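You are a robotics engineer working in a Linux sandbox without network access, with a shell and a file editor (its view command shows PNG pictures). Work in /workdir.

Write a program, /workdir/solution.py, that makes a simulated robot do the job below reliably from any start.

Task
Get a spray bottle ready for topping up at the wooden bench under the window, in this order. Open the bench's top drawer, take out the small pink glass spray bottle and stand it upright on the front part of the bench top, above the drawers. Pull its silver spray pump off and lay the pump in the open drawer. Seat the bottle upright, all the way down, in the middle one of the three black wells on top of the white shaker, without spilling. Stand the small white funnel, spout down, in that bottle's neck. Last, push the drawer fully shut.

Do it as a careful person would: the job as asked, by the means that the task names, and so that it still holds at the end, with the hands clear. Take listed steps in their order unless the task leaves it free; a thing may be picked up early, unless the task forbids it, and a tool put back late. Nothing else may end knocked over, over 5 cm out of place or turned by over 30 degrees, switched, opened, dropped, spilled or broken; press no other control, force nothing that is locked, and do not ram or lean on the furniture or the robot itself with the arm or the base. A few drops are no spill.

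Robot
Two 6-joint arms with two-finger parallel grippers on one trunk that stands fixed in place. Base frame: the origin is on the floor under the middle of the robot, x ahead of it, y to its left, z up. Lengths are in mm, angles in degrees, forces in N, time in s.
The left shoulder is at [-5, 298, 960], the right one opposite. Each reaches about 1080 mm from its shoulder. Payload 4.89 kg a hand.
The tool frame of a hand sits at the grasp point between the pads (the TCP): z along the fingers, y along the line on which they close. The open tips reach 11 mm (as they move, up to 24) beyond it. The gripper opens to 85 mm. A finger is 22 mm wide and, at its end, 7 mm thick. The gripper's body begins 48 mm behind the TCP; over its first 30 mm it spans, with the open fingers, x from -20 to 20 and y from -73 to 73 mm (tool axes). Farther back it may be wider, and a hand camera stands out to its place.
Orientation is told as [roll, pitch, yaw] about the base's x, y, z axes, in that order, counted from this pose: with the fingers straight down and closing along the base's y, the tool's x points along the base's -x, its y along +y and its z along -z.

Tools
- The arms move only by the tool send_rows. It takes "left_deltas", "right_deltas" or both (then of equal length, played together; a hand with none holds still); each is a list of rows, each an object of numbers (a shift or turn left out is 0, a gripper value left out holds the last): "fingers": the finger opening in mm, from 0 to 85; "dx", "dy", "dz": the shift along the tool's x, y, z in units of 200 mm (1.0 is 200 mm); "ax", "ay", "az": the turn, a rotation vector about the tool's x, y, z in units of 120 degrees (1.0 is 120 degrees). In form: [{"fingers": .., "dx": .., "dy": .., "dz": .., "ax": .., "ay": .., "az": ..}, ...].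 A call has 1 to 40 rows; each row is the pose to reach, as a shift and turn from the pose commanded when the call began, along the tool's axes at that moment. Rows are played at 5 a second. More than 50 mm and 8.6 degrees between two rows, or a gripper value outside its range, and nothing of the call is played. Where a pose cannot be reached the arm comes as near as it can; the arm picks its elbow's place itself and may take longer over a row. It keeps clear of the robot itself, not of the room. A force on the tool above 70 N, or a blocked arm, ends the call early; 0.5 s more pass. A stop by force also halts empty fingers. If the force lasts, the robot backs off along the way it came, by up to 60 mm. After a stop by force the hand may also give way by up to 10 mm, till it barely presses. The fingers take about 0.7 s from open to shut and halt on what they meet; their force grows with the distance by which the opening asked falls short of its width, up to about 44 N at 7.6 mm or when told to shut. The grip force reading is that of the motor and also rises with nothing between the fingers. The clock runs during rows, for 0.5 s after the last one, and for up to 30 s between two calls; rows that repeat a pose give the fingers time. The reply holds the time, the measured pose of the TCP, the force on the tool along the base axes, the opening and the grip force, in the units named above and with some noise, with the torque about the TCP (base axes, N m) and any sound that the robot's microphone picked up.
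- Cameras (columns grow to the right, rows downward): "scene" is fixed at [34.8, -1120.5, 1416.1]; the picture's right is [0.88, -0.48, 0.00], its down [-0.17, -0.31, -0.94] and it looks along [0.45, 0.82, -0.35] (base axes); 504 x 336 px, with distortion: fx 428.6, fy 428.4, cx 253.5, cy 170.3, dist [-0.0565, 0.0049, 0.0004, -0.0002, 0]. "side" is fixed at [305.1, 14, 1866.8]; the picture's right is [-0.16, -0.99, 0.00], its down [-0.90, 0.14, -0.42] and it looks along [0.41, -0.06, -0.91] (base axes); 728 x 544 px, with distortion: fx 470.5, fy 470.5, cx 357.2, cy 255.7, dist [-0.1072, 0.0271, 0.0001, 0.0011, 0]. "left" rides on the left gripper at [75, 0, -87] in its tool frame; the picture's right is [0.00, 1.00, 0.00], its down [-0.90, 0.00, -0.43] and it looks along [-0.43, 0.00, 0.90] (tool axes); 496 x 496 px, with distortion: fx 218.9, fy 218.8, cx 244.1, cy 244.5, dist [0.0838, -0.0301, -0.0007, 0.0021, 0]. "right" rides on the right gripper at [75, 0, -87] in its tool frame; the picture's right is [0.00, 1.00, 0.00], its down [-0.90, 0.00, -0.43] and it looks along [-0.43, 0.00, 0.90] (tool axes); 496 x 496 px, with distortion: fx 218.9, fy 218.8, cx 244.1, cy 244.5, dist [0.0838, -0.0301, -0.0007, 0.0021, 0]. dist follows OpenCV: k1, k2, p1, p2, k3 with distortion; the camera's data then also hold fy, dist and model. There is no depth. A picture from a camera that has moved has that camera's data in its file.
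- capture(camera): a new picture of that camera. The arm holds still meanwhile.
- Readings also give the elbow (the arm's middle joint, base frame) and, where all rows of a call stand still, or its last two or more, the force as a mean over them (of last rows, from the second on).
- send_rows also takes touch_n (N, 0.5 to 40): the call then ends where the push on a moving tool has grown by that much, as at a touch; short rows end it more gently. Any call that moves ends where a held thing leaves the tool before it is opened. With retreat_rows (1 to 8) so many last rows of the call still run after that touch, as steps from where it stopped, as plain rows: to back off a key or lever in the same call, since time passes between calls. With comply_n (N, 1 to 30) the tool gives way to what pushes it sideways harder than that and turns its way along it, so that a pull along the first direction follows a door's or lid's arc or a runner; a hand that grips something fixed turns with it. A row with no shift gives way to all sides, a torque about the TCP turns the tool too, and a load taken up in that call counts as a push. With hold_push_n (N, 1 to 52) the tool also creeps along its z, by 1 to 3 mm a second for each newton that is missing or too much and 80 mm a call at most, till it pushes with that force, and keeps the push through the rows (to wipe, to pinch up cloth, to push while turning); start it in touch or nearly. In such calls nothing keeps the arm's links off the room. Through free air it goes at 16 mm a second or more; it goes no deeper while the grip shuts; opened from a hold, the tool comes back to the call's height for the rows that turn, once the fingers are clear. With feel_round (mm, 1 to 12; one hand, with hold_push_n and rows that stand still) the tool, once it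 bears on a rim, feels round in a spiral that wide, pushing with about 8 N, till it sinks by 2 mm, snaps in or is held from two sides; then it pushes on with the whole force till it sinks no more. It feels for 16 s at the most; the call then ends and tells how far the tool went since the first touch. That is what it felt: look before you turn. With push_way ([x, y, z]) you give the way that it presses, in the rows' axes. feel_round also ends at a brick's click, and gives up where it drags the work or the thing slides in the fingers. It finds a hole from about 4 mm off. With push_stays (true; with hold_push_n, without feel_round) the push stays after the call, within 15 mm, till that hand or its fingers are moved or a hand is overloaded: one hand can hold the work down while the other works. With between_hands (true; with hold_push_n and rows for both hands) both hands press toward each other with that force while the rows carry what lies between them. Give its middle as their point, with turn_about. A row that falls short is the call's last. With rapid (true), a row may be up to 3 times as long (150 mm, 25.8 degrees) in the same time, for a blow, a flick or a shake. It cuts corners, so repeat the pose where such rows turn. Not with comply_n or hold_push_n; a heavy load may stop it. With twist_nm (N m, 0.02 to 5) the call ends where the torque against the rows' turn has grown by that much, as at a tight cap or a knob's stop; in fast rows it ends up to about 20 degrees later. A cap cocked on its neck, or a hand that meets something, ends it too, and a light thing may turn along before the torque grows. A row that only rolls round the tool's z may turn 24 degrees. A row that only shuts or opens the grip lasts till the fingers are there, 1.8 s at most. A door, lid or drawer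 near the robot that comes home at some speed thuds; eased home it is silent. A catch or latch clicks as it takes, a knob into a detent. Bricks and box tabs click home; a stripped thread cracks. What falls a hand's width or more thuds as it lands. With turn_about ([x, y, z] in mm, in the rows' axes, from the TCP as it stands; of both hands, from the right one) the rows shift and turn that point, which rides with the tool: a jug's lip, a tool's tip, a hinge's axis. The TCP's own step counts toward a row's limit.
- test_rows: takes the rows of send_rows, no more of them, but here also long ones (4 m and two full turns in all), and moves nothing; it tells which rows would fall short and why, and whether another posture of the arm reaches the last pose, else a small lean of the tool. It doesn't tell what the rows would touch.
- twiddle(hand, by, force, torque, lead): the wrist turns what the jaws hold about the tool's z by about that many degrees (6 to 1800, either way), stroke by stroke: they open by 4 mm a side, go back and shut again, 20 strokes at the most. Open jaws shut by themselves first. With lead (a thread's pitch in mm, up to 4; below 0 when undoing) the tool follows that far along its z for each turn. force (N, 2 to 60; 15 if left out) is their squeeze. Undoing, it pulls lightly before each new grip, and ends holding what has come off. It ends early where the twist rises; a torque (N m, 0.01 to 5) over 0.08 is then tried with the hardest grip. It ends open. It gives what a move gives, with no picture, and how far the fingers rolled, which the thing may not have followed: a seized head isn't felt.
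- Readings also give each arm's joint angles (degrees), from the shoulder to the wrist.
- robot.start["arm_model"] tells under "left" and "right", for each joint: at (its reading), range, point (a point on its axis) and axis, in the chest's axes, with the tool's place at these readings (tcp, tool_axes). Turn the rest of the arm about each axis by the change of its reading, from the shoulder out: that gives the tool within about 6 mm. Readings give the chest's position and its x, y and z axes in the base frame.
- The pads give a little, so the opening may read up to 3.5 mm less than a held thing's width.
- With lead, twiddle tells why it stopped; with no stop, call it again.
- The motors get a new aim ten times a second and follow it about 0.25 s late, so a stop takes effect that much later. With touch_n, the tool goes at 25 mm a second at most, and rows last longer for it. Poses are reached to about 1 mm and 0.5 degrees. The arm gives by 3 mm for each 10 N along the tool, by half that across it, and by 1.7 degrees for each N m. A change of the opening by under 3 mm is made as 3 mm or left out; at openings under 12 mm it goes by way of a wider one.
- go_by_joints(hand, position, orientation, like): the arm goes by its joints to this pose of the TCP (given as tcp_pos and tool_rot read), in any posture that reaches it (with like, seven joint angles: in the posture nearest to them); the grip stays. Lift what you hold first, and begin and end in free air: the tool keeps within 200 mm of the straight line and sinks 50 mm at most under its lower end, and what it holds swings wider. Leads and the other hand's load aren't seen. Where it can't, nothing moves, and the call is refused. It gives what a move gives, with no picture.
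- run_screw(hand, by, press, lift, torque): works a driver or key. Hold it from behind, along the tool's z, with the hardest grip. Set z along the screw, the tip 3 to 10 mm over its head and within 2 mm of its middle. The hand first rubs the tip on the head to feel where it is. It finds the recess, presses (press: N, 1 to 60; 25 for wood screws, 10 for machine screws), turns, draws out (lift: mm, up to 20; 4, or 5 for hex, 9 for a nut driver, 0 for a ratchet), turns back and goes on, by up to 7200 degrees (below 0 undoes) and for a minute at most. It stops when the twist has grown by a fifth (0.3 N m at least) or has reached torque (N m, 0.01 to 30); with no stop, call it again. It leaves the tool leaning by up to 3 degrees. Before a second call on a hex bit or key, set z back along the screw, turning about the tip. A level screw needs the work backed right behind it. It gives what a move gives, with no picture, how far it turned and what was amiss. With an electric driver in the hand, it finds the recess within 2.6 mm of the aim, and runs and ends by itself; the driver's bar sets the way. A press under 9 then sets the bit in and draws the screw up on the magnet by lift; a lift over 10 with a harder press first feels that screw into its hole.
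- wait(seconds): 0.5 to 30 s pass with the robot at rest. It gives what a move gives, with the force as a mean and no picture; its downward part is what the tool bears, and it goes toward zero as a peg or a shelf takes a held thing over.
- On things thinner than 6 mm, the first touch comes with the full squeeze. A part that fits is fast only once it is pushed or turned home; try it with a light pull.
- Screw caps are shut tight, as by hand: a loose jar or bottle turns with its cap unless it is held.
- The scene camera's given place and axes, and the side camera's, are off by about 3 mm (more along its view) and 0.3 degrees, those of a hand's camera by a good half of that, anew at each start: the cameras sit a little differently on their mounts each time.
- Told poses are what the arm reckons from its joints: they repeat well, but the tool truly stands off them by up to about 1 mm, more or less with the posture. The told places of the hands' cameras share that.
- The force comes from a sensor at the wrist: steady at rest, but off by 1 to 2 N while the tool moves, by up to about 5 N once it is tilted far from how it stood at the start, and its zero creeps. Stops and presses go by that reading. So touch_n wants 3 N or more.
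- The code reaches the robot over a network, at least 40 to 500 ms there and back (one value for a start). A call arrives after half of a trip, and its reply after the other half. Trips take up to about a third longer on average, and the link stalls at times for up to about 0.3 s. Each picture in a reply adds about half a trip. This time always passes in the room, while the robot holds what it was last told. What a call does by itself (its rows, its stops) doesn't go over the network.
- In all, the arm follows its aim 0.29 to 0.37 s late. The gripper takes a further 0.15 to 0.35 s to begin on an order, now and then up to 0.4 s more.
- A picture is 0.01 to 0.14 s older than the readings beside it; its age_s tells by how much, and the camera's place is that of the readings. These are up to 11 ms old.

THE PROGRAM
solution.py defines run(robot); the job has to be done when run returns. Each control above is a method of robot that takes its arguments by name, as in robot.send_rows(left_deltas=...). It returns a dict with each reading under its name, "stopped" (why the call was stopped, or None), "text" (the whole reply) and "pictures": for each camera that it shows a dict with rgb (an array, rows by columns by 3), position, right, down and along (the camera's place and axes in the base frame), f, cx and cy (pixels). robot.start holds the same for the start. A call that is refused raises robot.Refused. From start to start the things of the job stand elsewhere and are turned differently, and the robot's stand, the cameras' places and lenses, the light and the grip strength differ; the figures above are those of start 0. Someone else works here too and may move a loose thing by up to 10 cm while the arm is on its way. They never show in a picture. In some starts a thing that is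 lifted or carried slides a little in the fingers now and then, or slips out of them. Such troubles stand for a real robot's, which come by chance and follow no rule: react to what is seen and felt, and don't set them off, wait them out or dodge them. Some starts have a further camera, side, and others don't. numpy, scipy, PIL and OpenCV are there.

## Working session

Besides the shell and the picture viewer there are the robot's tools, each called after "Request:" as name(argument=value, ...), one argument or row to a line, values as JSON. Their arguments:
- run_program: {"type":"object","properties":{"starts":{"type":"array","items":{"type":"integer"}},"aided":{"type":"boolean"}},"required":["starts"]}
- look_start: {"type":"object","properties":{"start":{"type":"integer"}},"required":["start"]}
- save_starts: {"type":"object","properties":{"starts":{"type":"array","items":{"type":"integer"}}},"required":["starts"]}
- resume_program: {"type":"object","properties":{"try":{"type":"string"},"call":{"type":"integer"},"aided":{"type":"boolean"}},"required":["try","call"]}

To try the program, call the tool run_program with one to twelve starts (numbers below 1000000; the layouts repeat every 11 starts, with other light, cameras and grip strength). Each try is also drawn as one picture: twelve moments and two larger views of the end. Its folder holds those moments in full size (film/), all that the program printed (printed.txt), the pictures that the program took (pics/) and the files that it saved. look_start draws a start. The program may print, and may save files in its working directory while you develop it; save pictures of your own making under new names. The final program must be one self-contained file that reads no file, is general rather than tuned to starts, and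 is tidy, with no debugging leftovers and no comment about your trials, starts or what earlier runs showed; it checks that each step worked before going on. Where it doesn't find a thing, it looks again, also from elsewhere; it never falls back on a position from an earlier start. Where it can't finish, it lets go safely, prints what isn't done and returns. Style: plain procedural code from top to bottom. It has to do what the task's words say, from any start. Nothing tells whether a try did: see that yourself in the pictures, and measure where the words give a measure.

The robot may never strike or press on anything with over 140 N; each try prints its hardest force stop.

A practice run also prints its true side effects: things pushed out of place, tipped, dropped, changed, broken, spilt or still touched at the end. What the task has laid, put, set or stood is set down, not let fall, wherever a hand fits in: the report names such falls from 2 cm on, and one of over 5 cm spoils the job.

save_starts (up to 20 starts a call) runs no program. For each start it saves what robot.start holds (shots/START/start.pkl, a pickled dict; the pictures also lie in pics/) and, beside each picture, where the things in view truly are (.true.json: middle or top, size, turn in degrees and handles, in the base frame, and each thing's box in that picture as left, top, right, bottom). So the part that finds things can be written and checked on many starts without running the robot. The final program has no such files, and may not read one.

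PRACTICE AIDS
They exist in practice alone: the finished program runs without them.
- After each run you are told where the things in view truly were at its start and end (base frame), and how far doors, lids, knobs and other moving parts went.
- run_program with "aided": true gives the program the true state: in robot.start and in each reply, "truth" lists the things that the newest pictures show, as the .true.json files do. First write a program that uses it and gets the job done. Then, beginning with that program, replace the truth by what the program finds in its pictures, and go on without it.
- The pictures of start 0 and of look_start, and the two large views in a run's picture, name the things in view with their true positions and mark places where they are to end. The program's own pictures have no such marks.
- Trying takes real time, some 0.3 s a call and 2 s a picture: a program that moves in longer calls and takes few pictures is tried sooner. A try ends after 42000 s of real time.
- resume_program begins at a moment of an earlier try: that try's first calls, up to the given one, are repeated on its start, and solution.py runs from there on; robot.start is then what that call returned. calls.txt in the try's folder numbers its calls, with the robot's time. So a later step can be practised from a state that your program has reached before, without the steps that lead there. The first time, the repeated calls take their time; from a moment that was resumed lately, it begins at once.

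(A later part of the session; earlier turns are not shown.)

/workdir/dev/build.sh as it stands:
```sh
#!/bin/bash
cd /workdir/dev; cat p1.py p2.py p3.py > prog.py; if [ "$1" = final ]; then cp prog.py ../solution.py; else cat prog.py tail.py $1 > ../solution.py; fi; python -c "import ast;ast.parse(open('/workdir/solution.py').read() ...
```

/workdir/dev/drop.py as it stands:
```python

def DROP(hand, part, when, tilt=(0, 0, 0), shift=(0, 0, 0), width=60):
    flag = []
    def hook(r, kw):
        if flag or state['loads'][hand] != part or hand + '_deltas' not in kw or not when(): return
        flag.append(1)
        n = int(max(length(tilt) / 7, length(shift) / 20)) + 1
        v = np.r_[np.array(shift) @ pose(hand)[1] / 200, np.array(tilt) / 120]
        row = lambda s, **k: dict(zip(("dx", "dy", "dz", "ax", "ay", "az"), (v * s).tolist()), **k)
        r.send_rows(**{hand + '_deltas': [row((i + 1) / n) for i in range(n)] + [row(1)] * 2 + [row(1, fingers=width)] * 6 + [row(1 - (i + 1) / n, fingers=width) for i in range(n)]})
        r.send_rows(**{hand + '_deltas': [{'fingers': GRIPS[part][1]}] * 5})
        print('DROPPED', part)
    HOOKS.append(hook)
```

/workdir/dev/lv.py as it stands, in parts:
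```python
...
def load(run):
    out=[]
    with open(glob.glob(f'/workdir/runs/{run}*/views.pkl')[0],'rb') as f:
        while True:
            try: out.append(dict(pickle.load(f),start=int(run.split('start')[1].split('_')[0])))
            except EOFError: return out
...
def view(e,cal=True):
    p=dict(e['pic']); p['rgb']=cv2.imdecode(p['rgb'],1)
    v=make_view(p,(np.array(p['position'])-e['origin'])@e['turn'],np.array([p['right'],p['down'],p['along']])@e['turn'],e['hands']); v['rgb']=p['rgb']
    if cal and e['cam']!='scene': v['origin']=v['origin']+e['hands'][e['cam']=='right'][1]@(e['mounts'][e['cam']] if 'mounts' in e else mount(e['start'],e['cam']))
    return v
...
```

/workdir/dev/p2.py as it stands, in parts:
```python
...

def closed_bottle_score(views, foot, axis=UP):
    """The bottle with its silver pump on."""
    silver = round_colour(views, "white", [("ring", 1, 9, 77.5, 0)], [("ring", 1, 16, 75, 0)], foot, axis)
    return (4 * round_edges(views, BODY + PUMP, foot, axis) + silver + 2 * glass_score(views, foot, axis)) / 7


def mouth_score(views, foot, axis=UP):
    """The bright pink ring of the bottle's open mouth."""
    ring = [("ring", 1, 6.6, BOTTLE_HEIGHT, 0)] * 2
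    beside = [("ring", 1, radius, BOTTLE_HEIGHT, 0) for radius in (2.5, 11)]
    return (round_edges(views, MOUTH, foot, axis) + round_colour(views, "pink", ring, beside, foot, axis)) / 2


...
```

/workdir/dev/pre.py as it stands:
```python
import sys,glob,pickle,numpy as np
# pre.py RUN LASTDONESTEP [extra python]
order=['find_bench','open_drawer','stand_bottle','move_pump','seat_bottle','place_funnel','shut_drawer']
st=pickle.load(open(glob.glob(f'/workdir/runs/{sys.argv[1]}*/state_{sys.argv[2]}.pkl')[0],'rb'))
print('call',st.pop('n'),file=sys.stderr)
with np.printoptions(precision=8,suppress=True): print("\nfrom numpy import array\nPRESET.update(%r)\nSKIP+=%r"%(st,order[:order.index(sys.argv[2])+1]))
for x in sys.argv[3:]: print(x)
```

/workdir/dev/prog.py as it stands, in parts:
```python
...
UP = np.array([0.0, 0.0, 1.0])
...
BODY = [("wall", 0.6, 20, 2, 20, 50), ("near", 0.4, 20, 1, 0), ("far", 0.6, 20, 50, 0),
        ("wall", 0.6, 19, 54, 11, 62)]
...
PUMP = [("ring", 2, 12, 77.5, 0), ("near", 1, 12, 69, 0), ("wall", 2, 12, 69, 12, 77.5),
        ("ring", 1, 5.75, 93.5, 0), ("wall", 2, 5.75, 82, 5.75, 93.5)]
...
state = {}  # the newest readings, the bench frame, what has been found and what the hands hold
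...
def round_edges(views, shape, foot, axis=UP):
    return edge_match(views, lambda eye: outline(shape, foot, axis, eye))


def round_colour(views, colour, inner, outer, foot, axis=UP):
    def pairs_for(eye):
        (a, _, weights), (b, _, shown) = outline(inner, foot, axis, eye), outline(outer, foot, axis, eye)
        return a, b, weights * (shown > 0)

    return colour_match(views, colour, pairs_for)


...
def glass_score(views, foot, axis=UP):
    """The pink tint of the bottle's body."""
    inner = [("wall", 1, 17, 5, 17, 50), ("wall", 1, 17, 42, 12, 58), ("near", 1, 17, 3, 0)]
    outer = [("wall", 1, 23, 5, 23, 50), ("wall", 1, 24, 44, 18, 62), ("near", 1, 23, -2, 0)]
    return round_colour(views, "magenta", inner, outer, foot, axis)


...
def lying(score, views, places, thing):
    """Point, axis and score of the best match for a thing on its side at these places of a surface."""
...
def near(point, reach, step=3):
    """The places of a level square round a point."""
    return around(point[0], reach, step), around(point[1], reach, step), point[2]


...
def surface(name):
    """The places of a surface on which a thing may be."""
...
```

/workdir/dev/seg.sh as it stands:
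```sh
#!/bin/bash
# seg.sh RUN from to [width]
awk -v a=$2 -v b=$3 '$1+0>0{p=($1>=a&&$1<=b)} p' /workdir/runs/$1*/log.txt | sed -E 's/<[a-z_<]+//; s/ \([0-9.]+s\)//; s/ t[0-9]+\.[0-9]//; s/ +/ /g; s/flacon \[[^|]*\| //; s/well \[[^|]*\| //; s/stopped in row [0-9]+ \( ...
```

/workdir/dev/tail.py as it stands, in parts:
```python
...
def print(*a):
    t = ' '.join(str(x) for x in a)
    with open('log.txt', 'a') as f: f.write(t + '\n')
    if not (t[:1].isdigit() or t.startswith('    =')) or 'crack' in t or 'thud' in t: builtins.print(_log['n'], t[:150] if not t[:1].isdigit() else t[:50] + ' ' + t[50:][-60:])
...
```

View /workdir/runs/034_start2/film.png

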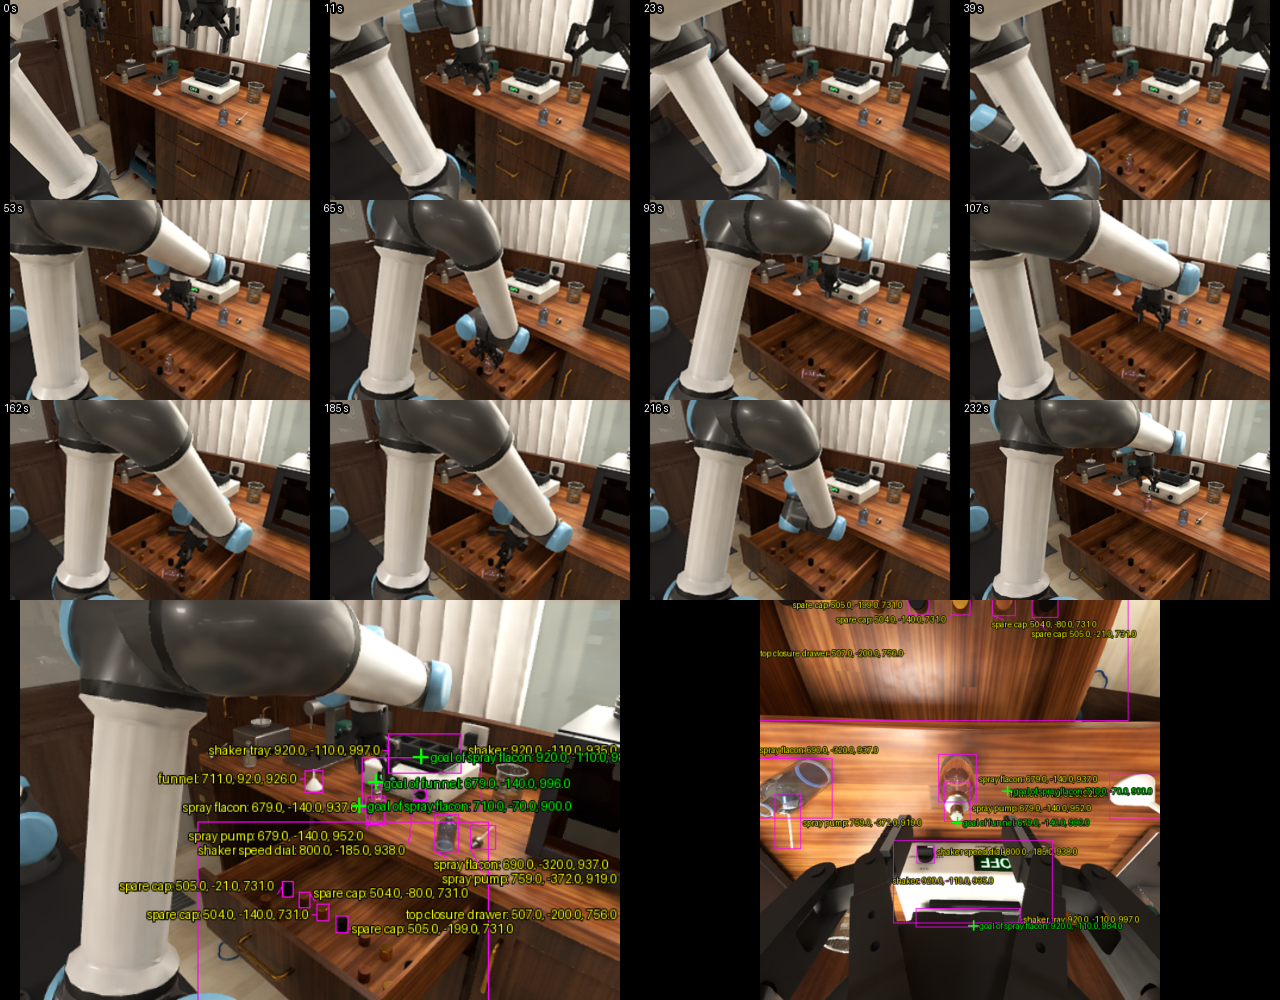

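```bash
cd /workdir/dev && cat lv.py show.py crop.py; python show.py 034_start2 1 4 21 31
```

```text
from t import *
def load(run):
    out=[]
    with open(glob.glob(f'/workdir/runs/{run}*/views.pkl')[0],'rb') as f:
        while True:
            try: out.append(dict(pickle.load(f),start=int(run.split('start')[1].split('_')[0])))
            except EOFError: return out
_M={}
def mount(start,h):
    if (start,h) not in _M:
        S=pickle.load(open(f'../shots/{start}/start.pkl','rb')); p=S['pictures'][h]
        turn=Rotation.from_euler('xyz',S[h+'_tool_rot'],degrees=True).as_matrix()@np.diag([-1,1,-1])
        v=make_view(p,np.array(p['position']),np.array([p['right'],p['down'],p['along']]),[])
        _M[start,h]=best_fit(lambda s:pads_score(v,np.array(S[h+'_tcp_pos']),turn,s),lattice(around(0,7,1),around(0,5,1),around(0,9,1)),(.5,.5,.5))[0]
    return _M[start,h]
def view(e,cal=True):
    p=dict(e['pic']); p['rgb']=cv2.imdecode(p['rgb'],1)
    v=make_view(p,(np.array(p['position'])-e['origin'])@e['turn'],np.array([p['right'],p['down'],p['along']])@e['turn'],e['hands']); v['rgb']=p['rgb']
    if cal and e['cam']!='scene': v['origin']=v['origin']+e['hands'][e['cam']=='right'][1]@(e['mounts'][e['cam']] if 'mounts' in e else mount(e['start'],e['cam']))
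    return v
def true(e,name,key='centre'):
    return [((np.array(t[key],float).reshape(-1)[:3]-e['origin'])@e['turn'],t) for t in e['truth'] or [] if t['name']==name]
from lv import *
import sys
run=sys.argv[1]; E=load(run); ns=[int(a) for a in sys.argv[3:]]; sc=float(sys.argv[2])
ims=[]
for e in E:
    if e['n'] in ns or not ns:
        im=cv2.imdecode(e['pic']['rgb'],1); c=np.zeros((496,496,3),np.uint8); c[:im.shape[0],:496]=im[:496,:496]; im=cv2.resize(c,None,fx=sc,fy=sc,interpolation=cv2.INTER_AREA if sc<1 else cv2.INTER_CUBIC)
        cv2.putText(im,f"{e['n']} {e['cam']} {e['who'][:22]}",(3,12),0,.4,(0,255,0)); ims.append(im)
k=int(2000//ims[0].shape[1]); ims+=[ims[0]*0]*(-len(ims)%k if len(ims)>k else 0)
save('m.png',np.vstack([np.hstack(ims[i:i+k]) for i in range(0,len(ims),k)]))
from lv import *
import sys
# crop.py RUN x,y,z halfsize n...
run=sys.argv[1]; E=load(run); P=np.array([float(a) for a in sys.argv[2].split(',')]); h=int(sys.argv[3]); ns=[int(a) for a in sys.argv[4:]]
ims=[]
for e in E:
    if e['n'] in ns:
        v=view(e); u=project(v,P[None])[0]; im=cv2.imdecode(e['pic']['rgb'],1)
        s=480/(2*h); M=np.array([[s,0,240-s*u[0]],[0,s,240-s*u[1]]]); im=cv2.warpAffine(im,M,(480,480),flags=cv2.INTER_CUBIC)
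        cv2.drawMarker(im,(240,240),(0,255,0),0,9,1)
        cv2.putText(im,f"{e['n']} {e['cam']} {e['who'][:22]}",(3,12),0,.45,(0,255,0)); ims.append(im)
k=4; ims+=[ims[0]*0]*(-len(ims)%k if len(ims)>k else 0)
save('m.png',np.vstack([np.hstack(ims[i:i+k]) for i in range(0,len(ims),k)]))
```

View /workdir/dev/m.png

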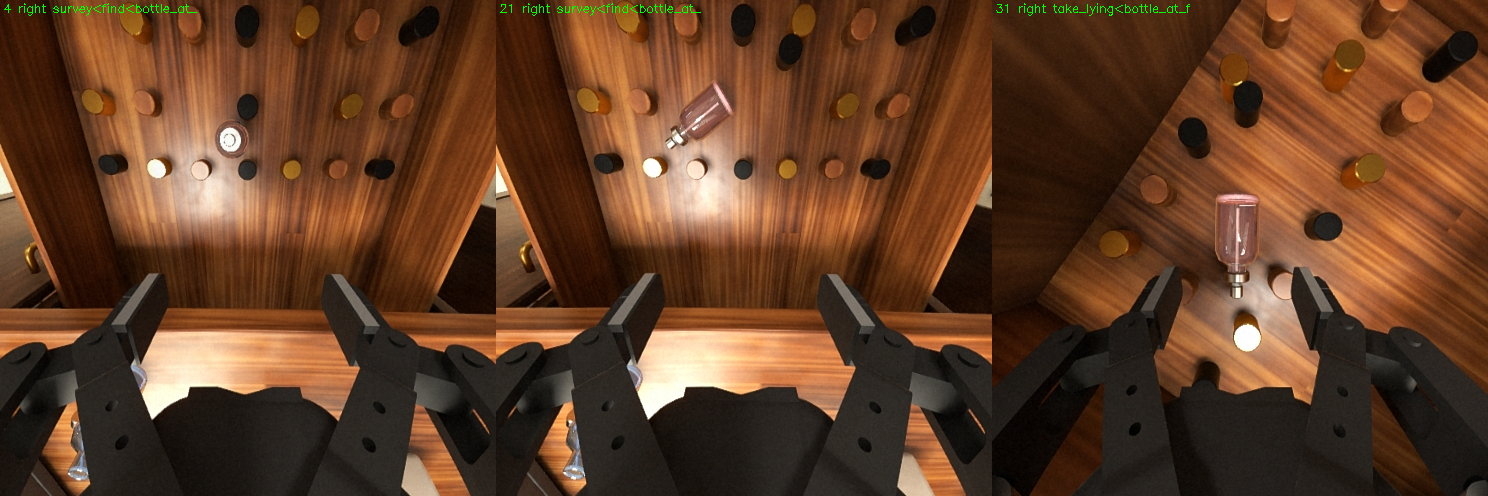

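```bash
cd /workdir/dev && cat t.py; cat > t20.py <<'E'
from lv import *
import prog as P
A=load('034_start2'); B=load('021_start13'); C=load('033_start2'); D=load('032_start16')
print([(e['n'],e['who'][:14]) for e in B if e['n']<75])
def parts(views,f,a):
    f=f[None];a=a[None]
    return dict(edges=round_edges(views,BODY+PUMP,f,a)[0], **{f'{i}{s[0]}':round_edges(views,[s],f,a)[0] for i,s in enumerate(BODY+PUMP)}, silver=round_colour(views, "white", [("ring", 1, 9, 77.5, 0)], [("ring", 1, 16, 75, 0)], f, a)[0], glass=glass_score(views,f,a)[0])
for ns in ((19,21,23),(29,),(31,)):
    vs=[view(e) for e in A if e['n'] in ns]
    p,a,v=lying(closed_bottle_score,vs,near(np.array([-190,-40,717.]),30),'bottle')
    print(ns,p,a,round(v,2),{k:round(float(x),2) for k,x in parts(vs,p,a).items()})
E
python t20.py
```

```text
import g
from g import load_pic,Rc,save,plane_img,grid
from prog import *
import time,glob,json,pickle
np.set_printoptions(precision=2,suppress=True,linewidth=160)
def own(p,w):
    R=Rc(p); Rt=np.array([[0,1,0],[-.9,0,-.43],[-.43,0,.9]]); Rt=unit(Rt); Q=R.T@Rt; return [(p['position']-Q@[75,0,-87],Q,w)]
def V(f,w=85): p=load_pic(f); return make_view(p,p['position'],Rc(p),own(p,w))
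def rep(tag,score,L,steps,true):
    t=time.time(); P,s=peaks(score,L); p,v=best_fit(score,L,steps); far=np.linalg.norm((P-p)[:,:2],axis=1)>12
    print(tag,'err',p-true,'score %.2f'%v,'next',s[far][:2],'%.1fs'%(time.time()-t))
A=np.arange
if __name__=='__main__':
    for i in range(0,20,4):
        vs=[V(f'../shots/{i}/pics/000_{h}.png') for h in ('left','right')]
        H=[t for f in glob.glob(f'../shots/{i}/pics/*.true.json') for t in json.load(open(f))['things'] if 'drawer' in t['name']][0]['handles'][0]
        rep(f'handle {i}',lambda p:handle_score(vs,p),lattice(A(420,850,4),A(-550,250,8),798,around(0,12,6)),[2,2,0,.5],np.r_[H,0])
    r='../runs/007_start0/pics/'; O=np.array([630,-200,0.])
    for ns,z,tr in ((['023_right','026_right'],717,[530,-218]),(['028_right'],717,[530,-218]),(['042_right'],900,[681,-140]),(['045_right'],900,[681,-140]),(['047_right'],900,[681,-140])):
        vs=[V(r+n+'.png',70) for n in ns]; rep(ns,lambda p:closed_bottle_score(vs,p),lattice(A(-100,100,3)+tr[0],A(-100,100,3)+tr[1],z),[1,1,0],tr+[z])
    for ns,z,tr in ((['084_left'],900,[680,-138]),(['090_right'],900,[680,-138]),(['093_right'],900,[680,-138]),(['067_right'],900,[680,-138]),(['146_right'],984,[921,-109]),(['150_left'],984,[921,-109]),(['113_left'],984,[921,-109])):
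        vs=[V(r+n+'.png',70) for n in ns]; rep(ns,lambda p:open_bottle_score(vs,p),lattice(A(-100,100,3)+tr[0],A(-100,100,3)+tr[1],z),[1,1,0],tr+[z])
    vs=[V(r+n+'.png') for n in ('023_right','026_right')]
    for v in vs: v['origin']=v['origin']-O
    state['handle']=np.array([-338,0,798]); t=time.time(); print(pump_spot(vs),time.time()-t)
    for f in ((-100,-18),(-100,150),(-240,0),(-40,0),(-240,-150)): print(f,axes_from_above(np.r_[f,717.])[:,[0,2]].T.tolist())
[(2, 'set_camera<fin'), (4, 'set_camera<fin'), (8, 'find_bench'), (10, 'find_bench'), (12, 'see_handle<fin'), (14, 'see_handle<tak'), (22, 'see_handle<lea'), (26, 'survey<find<bo'), (28, 'survey<find<bo'), (30, 'survey<find<bo'), (32, 'hover<bottle_a'), (42, 'hover<bottle_a'), (44, 'survey<move_pu'), (46, 'survey<move_pu'), (48, 'survey<move_pu'), (50, 'hover<bottle_a'), (51, 'move_pump'), (54, 'take_from_side')]
(19, 21, 23) [-206.31  -17.23  737.  ] [ 0.55 -0.83 -0.  ] 0.31 {'edges': 0.26, '0wall': 0.52, '1near': 0.66, '2far': -0.41, '3wall': 0.48, '4ring': 0.11, '5near': 0.08, '6wall': 0.65, '7ring': 0.05, '8wall': 0.41, 'silver': 0.2, 'glass': 0.45}
(29,) [-206.47  -18.48  737.  ] [ 0.57 -0.82 -0.  ] 0.3 {'edges': 0.21, '0wall': 0.5, '1near': 0.45, '2far': -0.5, '3wall': 0.49, '4ring': -0.12, '5near': 0.36, '6wall': 0.54, '7ring': -0.15, '8wall': 0.63, 'silver': 0.3, 'glass': 0.49}
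(31,) [-206.96  -18.3   737.  ] [ 0.57 -0.82 -0.  ] 0.27 {'edges': 0.16, '0wall': 0.55, '1near': 0.36, '2far': -0.53, '3wall': 0.44, '4ring': -0.23, '5near': 0.23, '6wall': 0.49, '7ring': -0.15, '8wall': 0.62, 'silver': 0.24, 'glass': 0.49}
```

```bash
cd /workdir/dev && ls ../runs | tr '\n' ' '; grep -l "lying take_lying" ../runs/*/log.txt; cat > t20.py <<'E'
from lv import *
import prog as P
def side(views,foot,axis=UP):
    shape=[e for e in BODY+PUMP if e[0] in ('wall','near')]
    return (2*round_edges(views,shape,foot,axis)+glass_score(views,foot,axis))/3
def side2(views,foot,axis=UP):
    shape=[e for e in BODY+PUMP if e[0] in ('wall','near')]
    return (round_edges(views,shape,foot,axis)+glass_score(views,foot,axis))/2
state['handle']=np.array([-357.,0,798])
def ev(tag,vs,pl):
    print(tag,*[(lambda r:f"| {r[0]} {r[2]:.2f}")(lying(s,vs,pl,'bottle')) for s in (closed_bottle_score,side,side2)],flush=True)
A=load('034_start2')
ev('true',[view(e) for e in A if e['n'] in (19,21,23)],near(np.array([-190,-40,717.]),30))
ev('true',[view(e) for e in A if e['n'] in (31,)],near(np.array([-190,-40,717.]),30))
for r in ('033_start2','032_start16','032_start21'):
    E=load(r)
    ev(r+' empty drawer',[view(e) for e in E if e['who'].startswith('survey<move_pump')],surface('drawer'))
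    ev(r+' standing in drawer',[view(e) for e in E if e['who'].startswith('survey<find<bottle')],near(np.array([-150,-20,717.]),90))
    ev(r+' bench left',[view(e) for e in E if e['who'].startswith('survey<find<place')][:3],surface('bench left'))
E=load('033_start13')
ev('bench middle',[view(e) for e in E if e['n'] in (163,165,167)],surface('bench middle'))
E
timeout 570 python t20.py
```

```text
002_start0 003_start1 003_start5 003_start7 004_start7 005_start7 006_start7 007_start0 008_start0 009_start0 010_start0 011_start0 012_start1 013_start1 014_start1 015_start2 015_start3 015_start4 015_start5 015_start7 015_start9 016_start9 017_start9 018_start10 018_start4 018_start5 018_start6 018_start8 018_start9 019_start0 019_start1 019_start2 019_start3 019_start4 019_start6 020_start6 021_start11 021_start12 021_start13 021_start14 022_start13 023_start15 023_start16 023_start17 023_start18 023_start19 023_start24 024_start18 025_start18 026_start18 027_start19 028_start19 029_start17 030_start15 031_start15 032_start16 032_start20 032_start21 032_start7 033_start13 033_start15 033_start17 033_start2 033_start6 034_start2 ../runs/021_start13/log.txt
../runs/030_start15/log.txt
../runs/031_start15/log.txt
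../runs/034_start2/log.txt
true | [-206.31  -17.23  737.  ] 0.31 | [-206.56  -16.61  737.  ] 0.46 | [-206.79  -16.81  737.  ] 0.46
true | [-206.96  -18.3   737.  ] 0.27 | [-206.96  -18.68  737.  ] 0.50 | [-206.72  -18.35  737.  ] 0.49
033_start2 empty drawer | [ -66.71 -175.6   737.  ] 0.20 | [-182.87  180.1   737.  ] 0.26 | [-182.99  179.59  737.  ] 0.20
033_start2 standing in drawer | [-164.41   18.01  737.  ] 0.16 | [-193.52  -86.3   737.  ] 0.22 | [-194.01  -85.91  737.  ] 0.20
033_start2 bench left | [168.52 271.5  920.  ] 0.24 | [199.7  199.46 920.  ] 0.27 | [146.78 195.47 920.  ] 0.22
032_start16 empty drawer | [-245.86  113.22  737.  ] 0.18 | [-186.37  181.51  737.  ] 0.24 | [-187.24 -187.25  737.  ] 0.20
```

```bash
cd /workdir/dev && python - <<'E'
s=open('p2.py').read()
old=s[s.index('def closed_bottle_score'):s.index('def mouth_score')]
new='''def closed_bottle_score(views, foot, axis=UP):
    """The bottle with its silver pump on; on its side, it shows little but its outline and its tint."""
    glass = glass_score(views, foot, axis)
    if axis[..., 2].max() < 0.5:
        sides = [edge for edge in BODY + PUMP if edge[0] in ("wall", "near")]
        return (round_edges(views, sides, foot, axis) + glass) / 2
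    silver = round_colour(views, "white", [("ring", 1, 9, 77.5, 0)], [("ring", 1, 16, 75, 0)], foot, axis)
    return (4 * round_edges(views, BODY + PUMP, foot, axis) + silver + 2 * glass) / 7


'''
open('p2.py','w').write(s.replace(old,new))
E
(python pre.py 033_start2 open_drawer; cat drop.py; echo "DROP('right','bottle',lambda: pose('right')[0][2]>950 and pose('right')[0][0]>0, tilt=(0,28,0), shift=(20,0,0)); STOP.append('stand_bottle')") > preset.py && ./build.sh preset.py
```

```text
call 23
```

Request:
resume_program(
  try="033_start2",
  call=23,
  aided=true,
)

```text
start 2: the program ran to its end; ended at 155 s after 35 calls; force stops 0; side effects: none; picture: runs/035_start2/film.png
truly, at the start (base frame, mm): top closure drawer middle [843.0, -200.0, 756.0], slid to 0.0 (shut 0.0, open 354.0); bottling bench front top [710.0, -70.0, 900.0], turned -90.0 degrees; shaker middle well top [920.0, -110.0, 984.0], turned -90.0 degrees; funnel middle [711.0, 92.0, 926.0], turned 52.0 degrees; spray flacon middle [690.0, -320.0, 937.0], turned -180.0 degrees
truly, at the end (base frame, mm): top closure drawer middle [507.0, -200.0, 756.0], slid to 336.3 (shut 0.0, open 354.0); spray flacon middle [671.0, -142.0, 937.0], turned -176.0 degrees; bottling bench front top [710.0, -70.0, 900.0], turned -90.0 degrees; top closure drawer inside top [490.0, -200.0, 717.0], turned -90.0 degrees; shaker middle well top [920.0, -110.0, 984.0], turned -90.0 degrees; funnel middle [711.0, 92.0, 926.0], turned 52.0 degrees; spray pump middle [671.0, -142.0, 952.0], turned -179.0 degrees; shaker speed dial middle [800.0, -185.0, 938.0], turned to 0.0 degrees (shut 0.0, open 180.0); spray flacon middle [690.0, -320.0, 937.0], turned -180.0 degrees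; shaker tray middle [920.0, -110.0, 997.0], slid to 0.0 (shut 0.0, open 12.0); spray pump middle [759.0, -372.0, 919.0], turned -90.0 degrees; shaker middle [920.0, -110.0, 935.0], turned -90.0 degrees; spare cap middle [504.0, -140.0, 731.0], turned 180.0 degrees; spare cap middle [505.0, -199.0, 731.0], turned -180.0 degrees; spare cap middle [504.0, -80.0, 731.0], turned 180.0 degrees; spare cap middle [506.0, -262.0, 731.0], turned -180.0 degrees
truly, parts that move: top closure drawer slides from 0 (shut) to 354 (open) mm: 0 at the start, 0 to 336.3 on the way, 336.3 at the end; laser engraver door turns from 0 (shut) to 110 (open) degrees: 0 at the start, 0 to 0 on the way, 0 at the end; shaker speed dial turns from 0 (shut) to 180 (open) degrees: 0 at the start, 0 to 0 on the way, 0 at the end; shaker tray slides from 0 (shut) to 12 (open) mm: 0 at the start, 0 to 0 on the way, 0 at the end; piston filler dose dial turns from 0 (shut) to 180 (open) degrees: 90 at the start, 90 to 90 on the way, 90 at the end; piston filler lever turns from 0 (shut) to 65 (open) degrees: -0 at the start, -0 to -0 on the way, -0 at the end
13 DROPPED bottle
14 While trying to stand the bottle on the bench: the bottle is not in the right hand.
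33 The bottle is ready for topping up.
```

```bash
cd /workdir/dev && ./seg.sh 035 12 40 140
```

```text
12 rise r [-161.7 -15.3 988.5] F[ 0.3 0. -1.6] w39.6/20.4
13 stand_at_front r [ 50.2 60.9 982.6] F[ 0. 0.1 -1.5] w39.6/20.4
DROPPED bottle
14 stand_at_front r [ 50.4 60. 984.4] F[-0.6 0.7 2.5] w23.6/20.6
While trying to stand the bottle on the bench: the bottle is not in the right hand.
15 lower r [ 50.5 60.1 984.5] F[0.1 0.4 0.8] w23.6/20.2 >> ["TOUCH
16 release r [ 50.5 60.1 984.5] F[-0.2 0.3 -0.3] w64.0/0.1 >> ['heard: snap']
17 recover r [ 50.1 59.8 1049.5] F[ 0.1 0.1 -1. ] w64.0/0.1
18 rise r [ 50.7 59.2 1079.9] F[ 0.2 -0.2 -0.6] w64.0/0.1
19 park r [-234.4 -357.3 1248.9] F[ 0.3 0. -0.2] w85.2/0.1
20 survey r [-119.4 -80. 965.3] F[ 0.2 0.1 -0.6] w85.2/0.0
21 survey PIC right funnel [ 83.2 292.1 926. ] y52.0 t0 | y pump [ 41.1 58.4 952. ] y-179.0 t0
22 survey r [-90.8 0.6 964.7] F[ 0.3 -0.1 -0.3] w85.2/0.1
23 survey PIC right funnel [ 83.2 292.1 926. ] y52.0 t0 | y pump [ 41.1 58.4 952. ] y-179.0 t0
24 survey r [-121.2 79.5 966. ] F[ 0.2 -0.1 0.2] w85.2/0.0
25 survey PIC right funnel [ 83.2 292.1 926. ] y52.0 t0 | y pump [ 41.1 58.4 952. ] y-179.0 t0
 = best_fit standing [-254.5 162.6 717. ] score 0.15
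 = lying find [-182.5 182. 737. ] axis [1.0, -0.004, -0.0] score 0.21
26 survey r [ 29.5 9.7 1147.8] F[ 0.2 0.3 -0.9] w85.2/0.1
27 survey PIC right funnel [ 83.2 292.1 926. ] y52.0 t0 | y pump [ 41.1 58.4 952. ] y-179.0 t0
28 survey r [ 60.4 90.4 1148.5] F[-0.1 0.1 -0.4] w85.2/0.0
29 survey PIC right funnel [ 83.2 292.1 926. ] y52.0 t0 | y pump [ 41.1 58.4 952. ] y-179.0 t0
30 survey r [ 29.7 169.4 1148. ] F[ 0.1 -0.2 -0.2] w85.2/0.1
31 survey PIC right funnel [ 83.2 292.1 926. ] y52.0 t0 | y pump [ 41.1 58.4 952. ] y-179.0 t0
 = best_fit standing [ 40.4 58.5 900. ] score 0.43
32 hover r [ 25. 59.3 1033.4] F[ 0.4 -0.2 -0.4] w64.0/0.0
33 hover PIC right funnel [ 83.2 292.1 926. ] y52.0 t0 | y pump [ 41.1 58.4 952. ] y-179.0 t0
 = best_fit standing [ 40.2 58.6 900. ] score 0.44
The bottle is ready for topping up.
```

```bash
cd /workdir/dev && (python pre.py 033_start2 open_drawer; cat drop.py; echo "DROP('right','bottle',lambda: pose('right')[0][2]>950 and pose('right')[0][0]>0, tilt=(0,-55,0), shift=(15,40,0)); STOP.append('stand_bottle')") > preset.py && ./build.sh preset.py
```

```text
call 23
```

Request:
resume_program(
  try="033_start2",
  call=23,
  aided=true,
)

```text
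start 2: the program ran to its end; ended at 250 s after 54 calls; force stops 0; side effects: none; picture: runs/036_start2/film.png
truly, at the start (base frame, mm): top closure drawer middle [843.0, -200.0, 756.0], slid to 0.0 (shut 0.0, open 354.0); bottling bench front top [710.0, -70.0, 900.0], turned -90.0 degrees; shaker middle well top [920.0, -110.0, 984.0], turned -90.0 degrees; funnel middle [711.0, 92.0, 926.0], turned 52.0 degrees; spray flacon middle [690.0, -320.0, 937.0], turned -180.0 degrees
truly, at the end (base frame, mm): top closure drawer middle [507.0, -200.0, 756.0], slid to 336.3 (shut 0.0, open 354.0); spray flacon middle [679.0, -140.0, 937.0], turned -12.0 degrees; bottling bench front top [710.0, -70.0, 900.0], turned -90.0 degrees; top closure drawer inside top [490.0, -200.0, 717.0], turned -90.0 degrees; shaker middle well top [920.0, -110.0, 984.0], turned -90.0 degrees; funnel middle [711.0, 92.0, 926.0], turned 52.0 degrees; spray pump middle [679.0, -140.0, 952.0], turned -12.0 degrees; shaker speed dial middle [800.0, -185.0, 938.0], turned to 0.0 degrees (shut 0.0, open 180.0); spray flacon middle [690.0, -320.0, 937.0], turned -180.0 degrees; shaker tray middle [920.0, -110.0, 997.0], slid to 0.0 (shut 0.0, open 12.0); spray pump middle [759.0, -372.0, 919.0], turned -90.0 degrees; shaker middle [920.0, -110.0, 935.0], turned -90.0 degrees; spare cap middle [504.0, -140.0, 731.0], turned 180.0 degrees; spare cap middle [505.0, -199.0, 731.0], turned -180.0 degrees; spare cap middle [504.0, -80.0, 731.0], turned 180.0 degrees; spare cap middle [505.0, -21.0, 731.0], turned 180.0 degrees
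truly, parts that move: top closure drawer slides from 0 (shut) to 354 (open) mm: 0 at the start, 0 to 336.3 on the way, 336.3 at the end; laser engraver door turns from 0 (shut) to 110 (open) degrees: 0 at the start, 0 to 0 on the way, 0 at the end; shaker speed dial turns from 0 (shut) to 180 (open) degrees: 0 at the start, 0 to 0 on the way, 0 at the end; shaker tray slides from 0 (shut) to 12 (open) mm: 0 at the start, 0 to 0 on the way, 0 at the end; piston filler dose dial turns from 0 (shut) to 180 (open) degrees: 90 at the start, 90 to 90 on the way, 90 at the end; piston filler lever turns from 0 (shut) to 65 (open) degrees: -0 at the start, -0 to -0 on the way, -0 at the end
13 DROPPED bottle
14 While trying to stand the bottle on the bench: the bottle is not in the right hand.
52 The bottle is ready for topping up.
```

```bash
cd /workdir/dev && ./seg.sh 036 12 90 140 | sed 's/funnel \[[^|]*| //'
```

```text
12 rise r [-161.3 -15.2 989.2] F[ 0.5 0.2 -1.4] w40.0/20.5
13 stand_at_front r [ 50.1 59.1 984.2] F[-0.2 0.3 -1.6] w40.0/20.6
DROPPED bottle
14 stand_at_front r [ 49.4 60.1 984.2] F[ 0.1 0.4 -0.3] w0.0/16.1
While trying to stand the bottle on the bench: the bottle is not in the right hand.
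15 release r [ 49.4 60.1 984.2] F[ 0. 0.4 -0.2] w64.0/0.1
16 recover r [ 50. 59.7 1049.6] F[ 0.5 -0.1 -0.5] w64.0/0.1
17 rise r [ 50.2 59.8 1080.1] F[ 0.1 -0.2 -0.4] w64.0/0.1
18 park r [-234.5 -356.9 1249.2] F[ 0.4 0.4 -0.5] w85.2/0.0
19 survey r [-120.5 -81.2 963.9] F[-0.3 -0.1 0. ] w85.2/0.0
20 survey PIC right y pump [ 44.4 87.4 918. ] y94.0 t92
21 survey r [-90.3 -0.3 965.4] F[ 0.4 -0.3 -0.4] w85.2/0.0
22 survey PIC right y pump [ 44.4 87.4 918. ] y94.0 t92
23 survey r [-120.9 79.9 965.1] F[ 0.4 -0.6 -0.5] w85.2/0.1
24 survey PIC right y pump [ 44.4 87.4 918. ] y94.0 t92
 = best_fit standing [-254.2 162.5 717. ] score 0.15
 = lying find [-182.6 180.4 737. ] axis [1.0, 0.017, -0.0] score 0.21
25 survey r [ 30.4 11.5 1147.8] F[ 0.4 0. -0.5] w85.2/0.1
26 survey PIC right y pump [ 44.4 87.4 918. ] y94.0 t92
27 survey r [ 59.6 89.4 1147.9] F[-0.2 -0.2 0. ] w85.2/0.0
28 survey PIC right y pump [ 44.4 87.4 918. ] y94.0 t92
29 survey r [ 30. 170.1 1147.8] F[ 0.1 -0.2 -0.6] w85.2/0.0
30 survey PIC right y pump [ 44.4 87.4 918. ] y94.0 t92
 = best_fit standing [ 42.1 -91.9 900. ] score 0.14
 = lying find [ 93.8 95.6 920. ] axis [-0.988, -0.156, -0.0] score 0.42
31 take_lying r [ 25. 84.6 1099.4] F[ 0.2 0. -0.1] w85.2/0.0
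32 turn_to r [ 25.1 85.1 1099.1] F[ 1. -0.1 0. ] w85.2/0.0
33 turn_to r [ 24.6 84. 1100.2] F[ 0.7 -0.6 0. ] w85.2/0.2
34 take_lying r [ 24.8 85.5 1070. ] F[ 0.5 -0.8 -0.2] w64.0/0.0
35 take_lying r [ 24.7 84.7 1009.7] F[ 0.4 -0.8 0.1] w64.0/0.0
36 take_lying PIC right y pump [ 44.4 87.4 918. ] y94.0 t92
 = lying take_lying [ 93.6 92.5 920. ] axis [-0.991, -0.131, -0.0] score 0.42
37 take_lying r [ 24.7 83.2 1008.7] F[ 0.9 -0.7 -0.2] w64.0/0.1
38 take_lying PIC right y pump [ 44.4 87.4 918. ] y94.0 t92
 = lying take_lying [ 94.1 93.1 920. ] axis [-0.99, -0.139, -0.0] score 0.42
39 take_lying r [ 25.1 83.4 1009.7] F[ 0.5 -0.5 -0.1] w64.0/0.1
40 take_lying r [ 61. 88.6 927.9] F[ 0.3 -0.3 0.1] w64.0/0.0
41 take r [ 60.9 88.7 928.1] F[ 0.5 -1.3 3.2] w36.8/20.8
42 rise r [ 61. 88.1 1036.7] F[ 0.6 -0.4 -1. ] w36.8/20.6
43 take_lying r [ 59.8 88.3 1036.4] F[ 0.6 -0.1 -0.7] w36.8/20.9
44 turn_to r [ 60.3 88. 1036. ] F[ 0.6 -0.5 -1.1] w36.8/21.4
45 turn_to r [ 59.8 88.5 1036.7] F[-0.4 0.6 -1.8] w36.8/20.1
46 stand_at_front r [ 41.1 58.7 963.9] F[ 0.9 -0.9 -0.2] w36.8/20.4
47 lower r [ 41.3 58.9 935.5] F[ 1.1 -1. 0.1] w36.8/21.0 >> ["TOUCH
48 release r [ 41.2 58.9 935.5] F[ 0.9 -1. 0.3] w64.4/0.1
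49 back_off r [-30.3 46.3 967.8] F[ 1.4 -1. 0.1] w64.4/0.0
50 rise r [ -29.8 46.5 1030.3] F[ 1.3 -1.2 -0.2] w64.4/0.0
51 hover r [ 34.2 59.9 1032. ] F[ 0.2 -0.1 -0.5] w64.4/0.1
52 hover PIC right y pump [ 49.2 60.4 952. ] y-12.0 t0
 = best_fit standing [ 48.4 60.2 900. ] score 0.44
The bottle is ready for topping up.
```

```bash
cd /workdir/dev && (python pre.py 033_start2 stand_bottle; cat drop.py; echo "DROP('left','pump',lambda: True, tilt=(0,0,0), shift=(25,60,-30), width=40); STOP.append('move_pump')") > preset.py && ./build.sh preset.py
```

```text
call 42
```

Request:
resume_program(
  try="033_start2",
  call=42,
  aided=true,
)

```text
start 2: the program ran to its end; ended at 1306 s after 300 calls; force stops 0; side effects: none; picture: runs/037_start2/film.png
truly, at the start (base frame, mm): top closure drawer middle [843.0, -200.0, 756.0], slid to 0.0 (shut 0.0, open 354.0); bottling bench front top [710.0, -70.0, 900.0], turned -90.0 degrees; shaker middle well top [920.0, -110.0, 984.0], turned -90.0 degrees; funnel middle [711.0, 92.0, 926.0], turned 52.0 degrees; spray flacon middle [690.0, -320.0, 937.0], turned -180.0 degrees
truly, at the end (base frame, mm): top closure drawer middle [507.0, -200.0, 756.0], slid to 336.3 (shut 0.0, open 354.0); spray flacon middle [681.0, -140.0, 937.0], turned -171.0 degrees; bottling bench front top [710.0, -70.0, 900.0], turned -90.0 degrees; top closure drawer inside top [490.0, -200.0, 717.0], turned -90.0 degrees; shaker middle well top [920.0, -110.0, 984.0], turned -90.0 degrees; funnel middle [711.0, 92.0, 926.0], turned 52.0 degrees; spray flacon middle [690.0, 350.0, 937.0], turned -180.0 degrees; laser engraver door middle [769.0, -591.0, 1039.0], turned to 0.0 degrees (shut 0.0, open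 110.0); spray pump middle [669.0, 487.0, 919.0], turned -90.0 degrees
truly, parts that move: top closure drawer slides from 0 (shut) to 354 (open) mm: 0 at the start, 0 to 336.3 on the way, 336.3 at the end; laser engraver door turns from 0 (shut) to 110 (open) degrees: 0 at the start, 0 to 0 on the way, 0 at the end; shaker speed dial turns from 0 (shut) to 180 (open) degrees: 0 at the start, 0 to 0 on the way, -0 at the end; shaker tray slides from 0 (shut) to 12 (open) mm: 0 at the start, 0 to 0 on the way, 0 at the end; piston filler dose dial turns from 0 (shut) to 180 (open) degrees: 90 at the start, 90 to 90 on the way, 90 at the end; piston filler lever turns from 0 (shut) to 65 (open) degrees: -0 at the start, -0 to -0 on the way, -0 at the end; air rinser valve plate slides from 0 (shut) to 5 (open) mm: -0 at the start, -0 to -0 on the way, -0 at the end
20 DROPPED pump
21 While trying to lay the pump in the drawer: the pump is not in the left hand.
80 While trying to lay the pump in the drawer: the left hand was stopped: stopped in row 5 (left hand): the force on the tool changed by as much as was a
133 While trying to lay the pump in the drawer: there is no room to take the pump.
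188 While trying to lay the pump in the drawer: the left hand was stopped: stopped in row 5 (left hand): the force on the tool changed by as much as was a
241 While trying to lay the pump in the drawer: there is no room to take the pump.
294 While trying to lay the pump in the drawer: there is no room to take the pump.
298 Not done: lay the pump in the drawer; seat the bottle in the shaker; stand the funnel in the bottle; shut the drawer.
```

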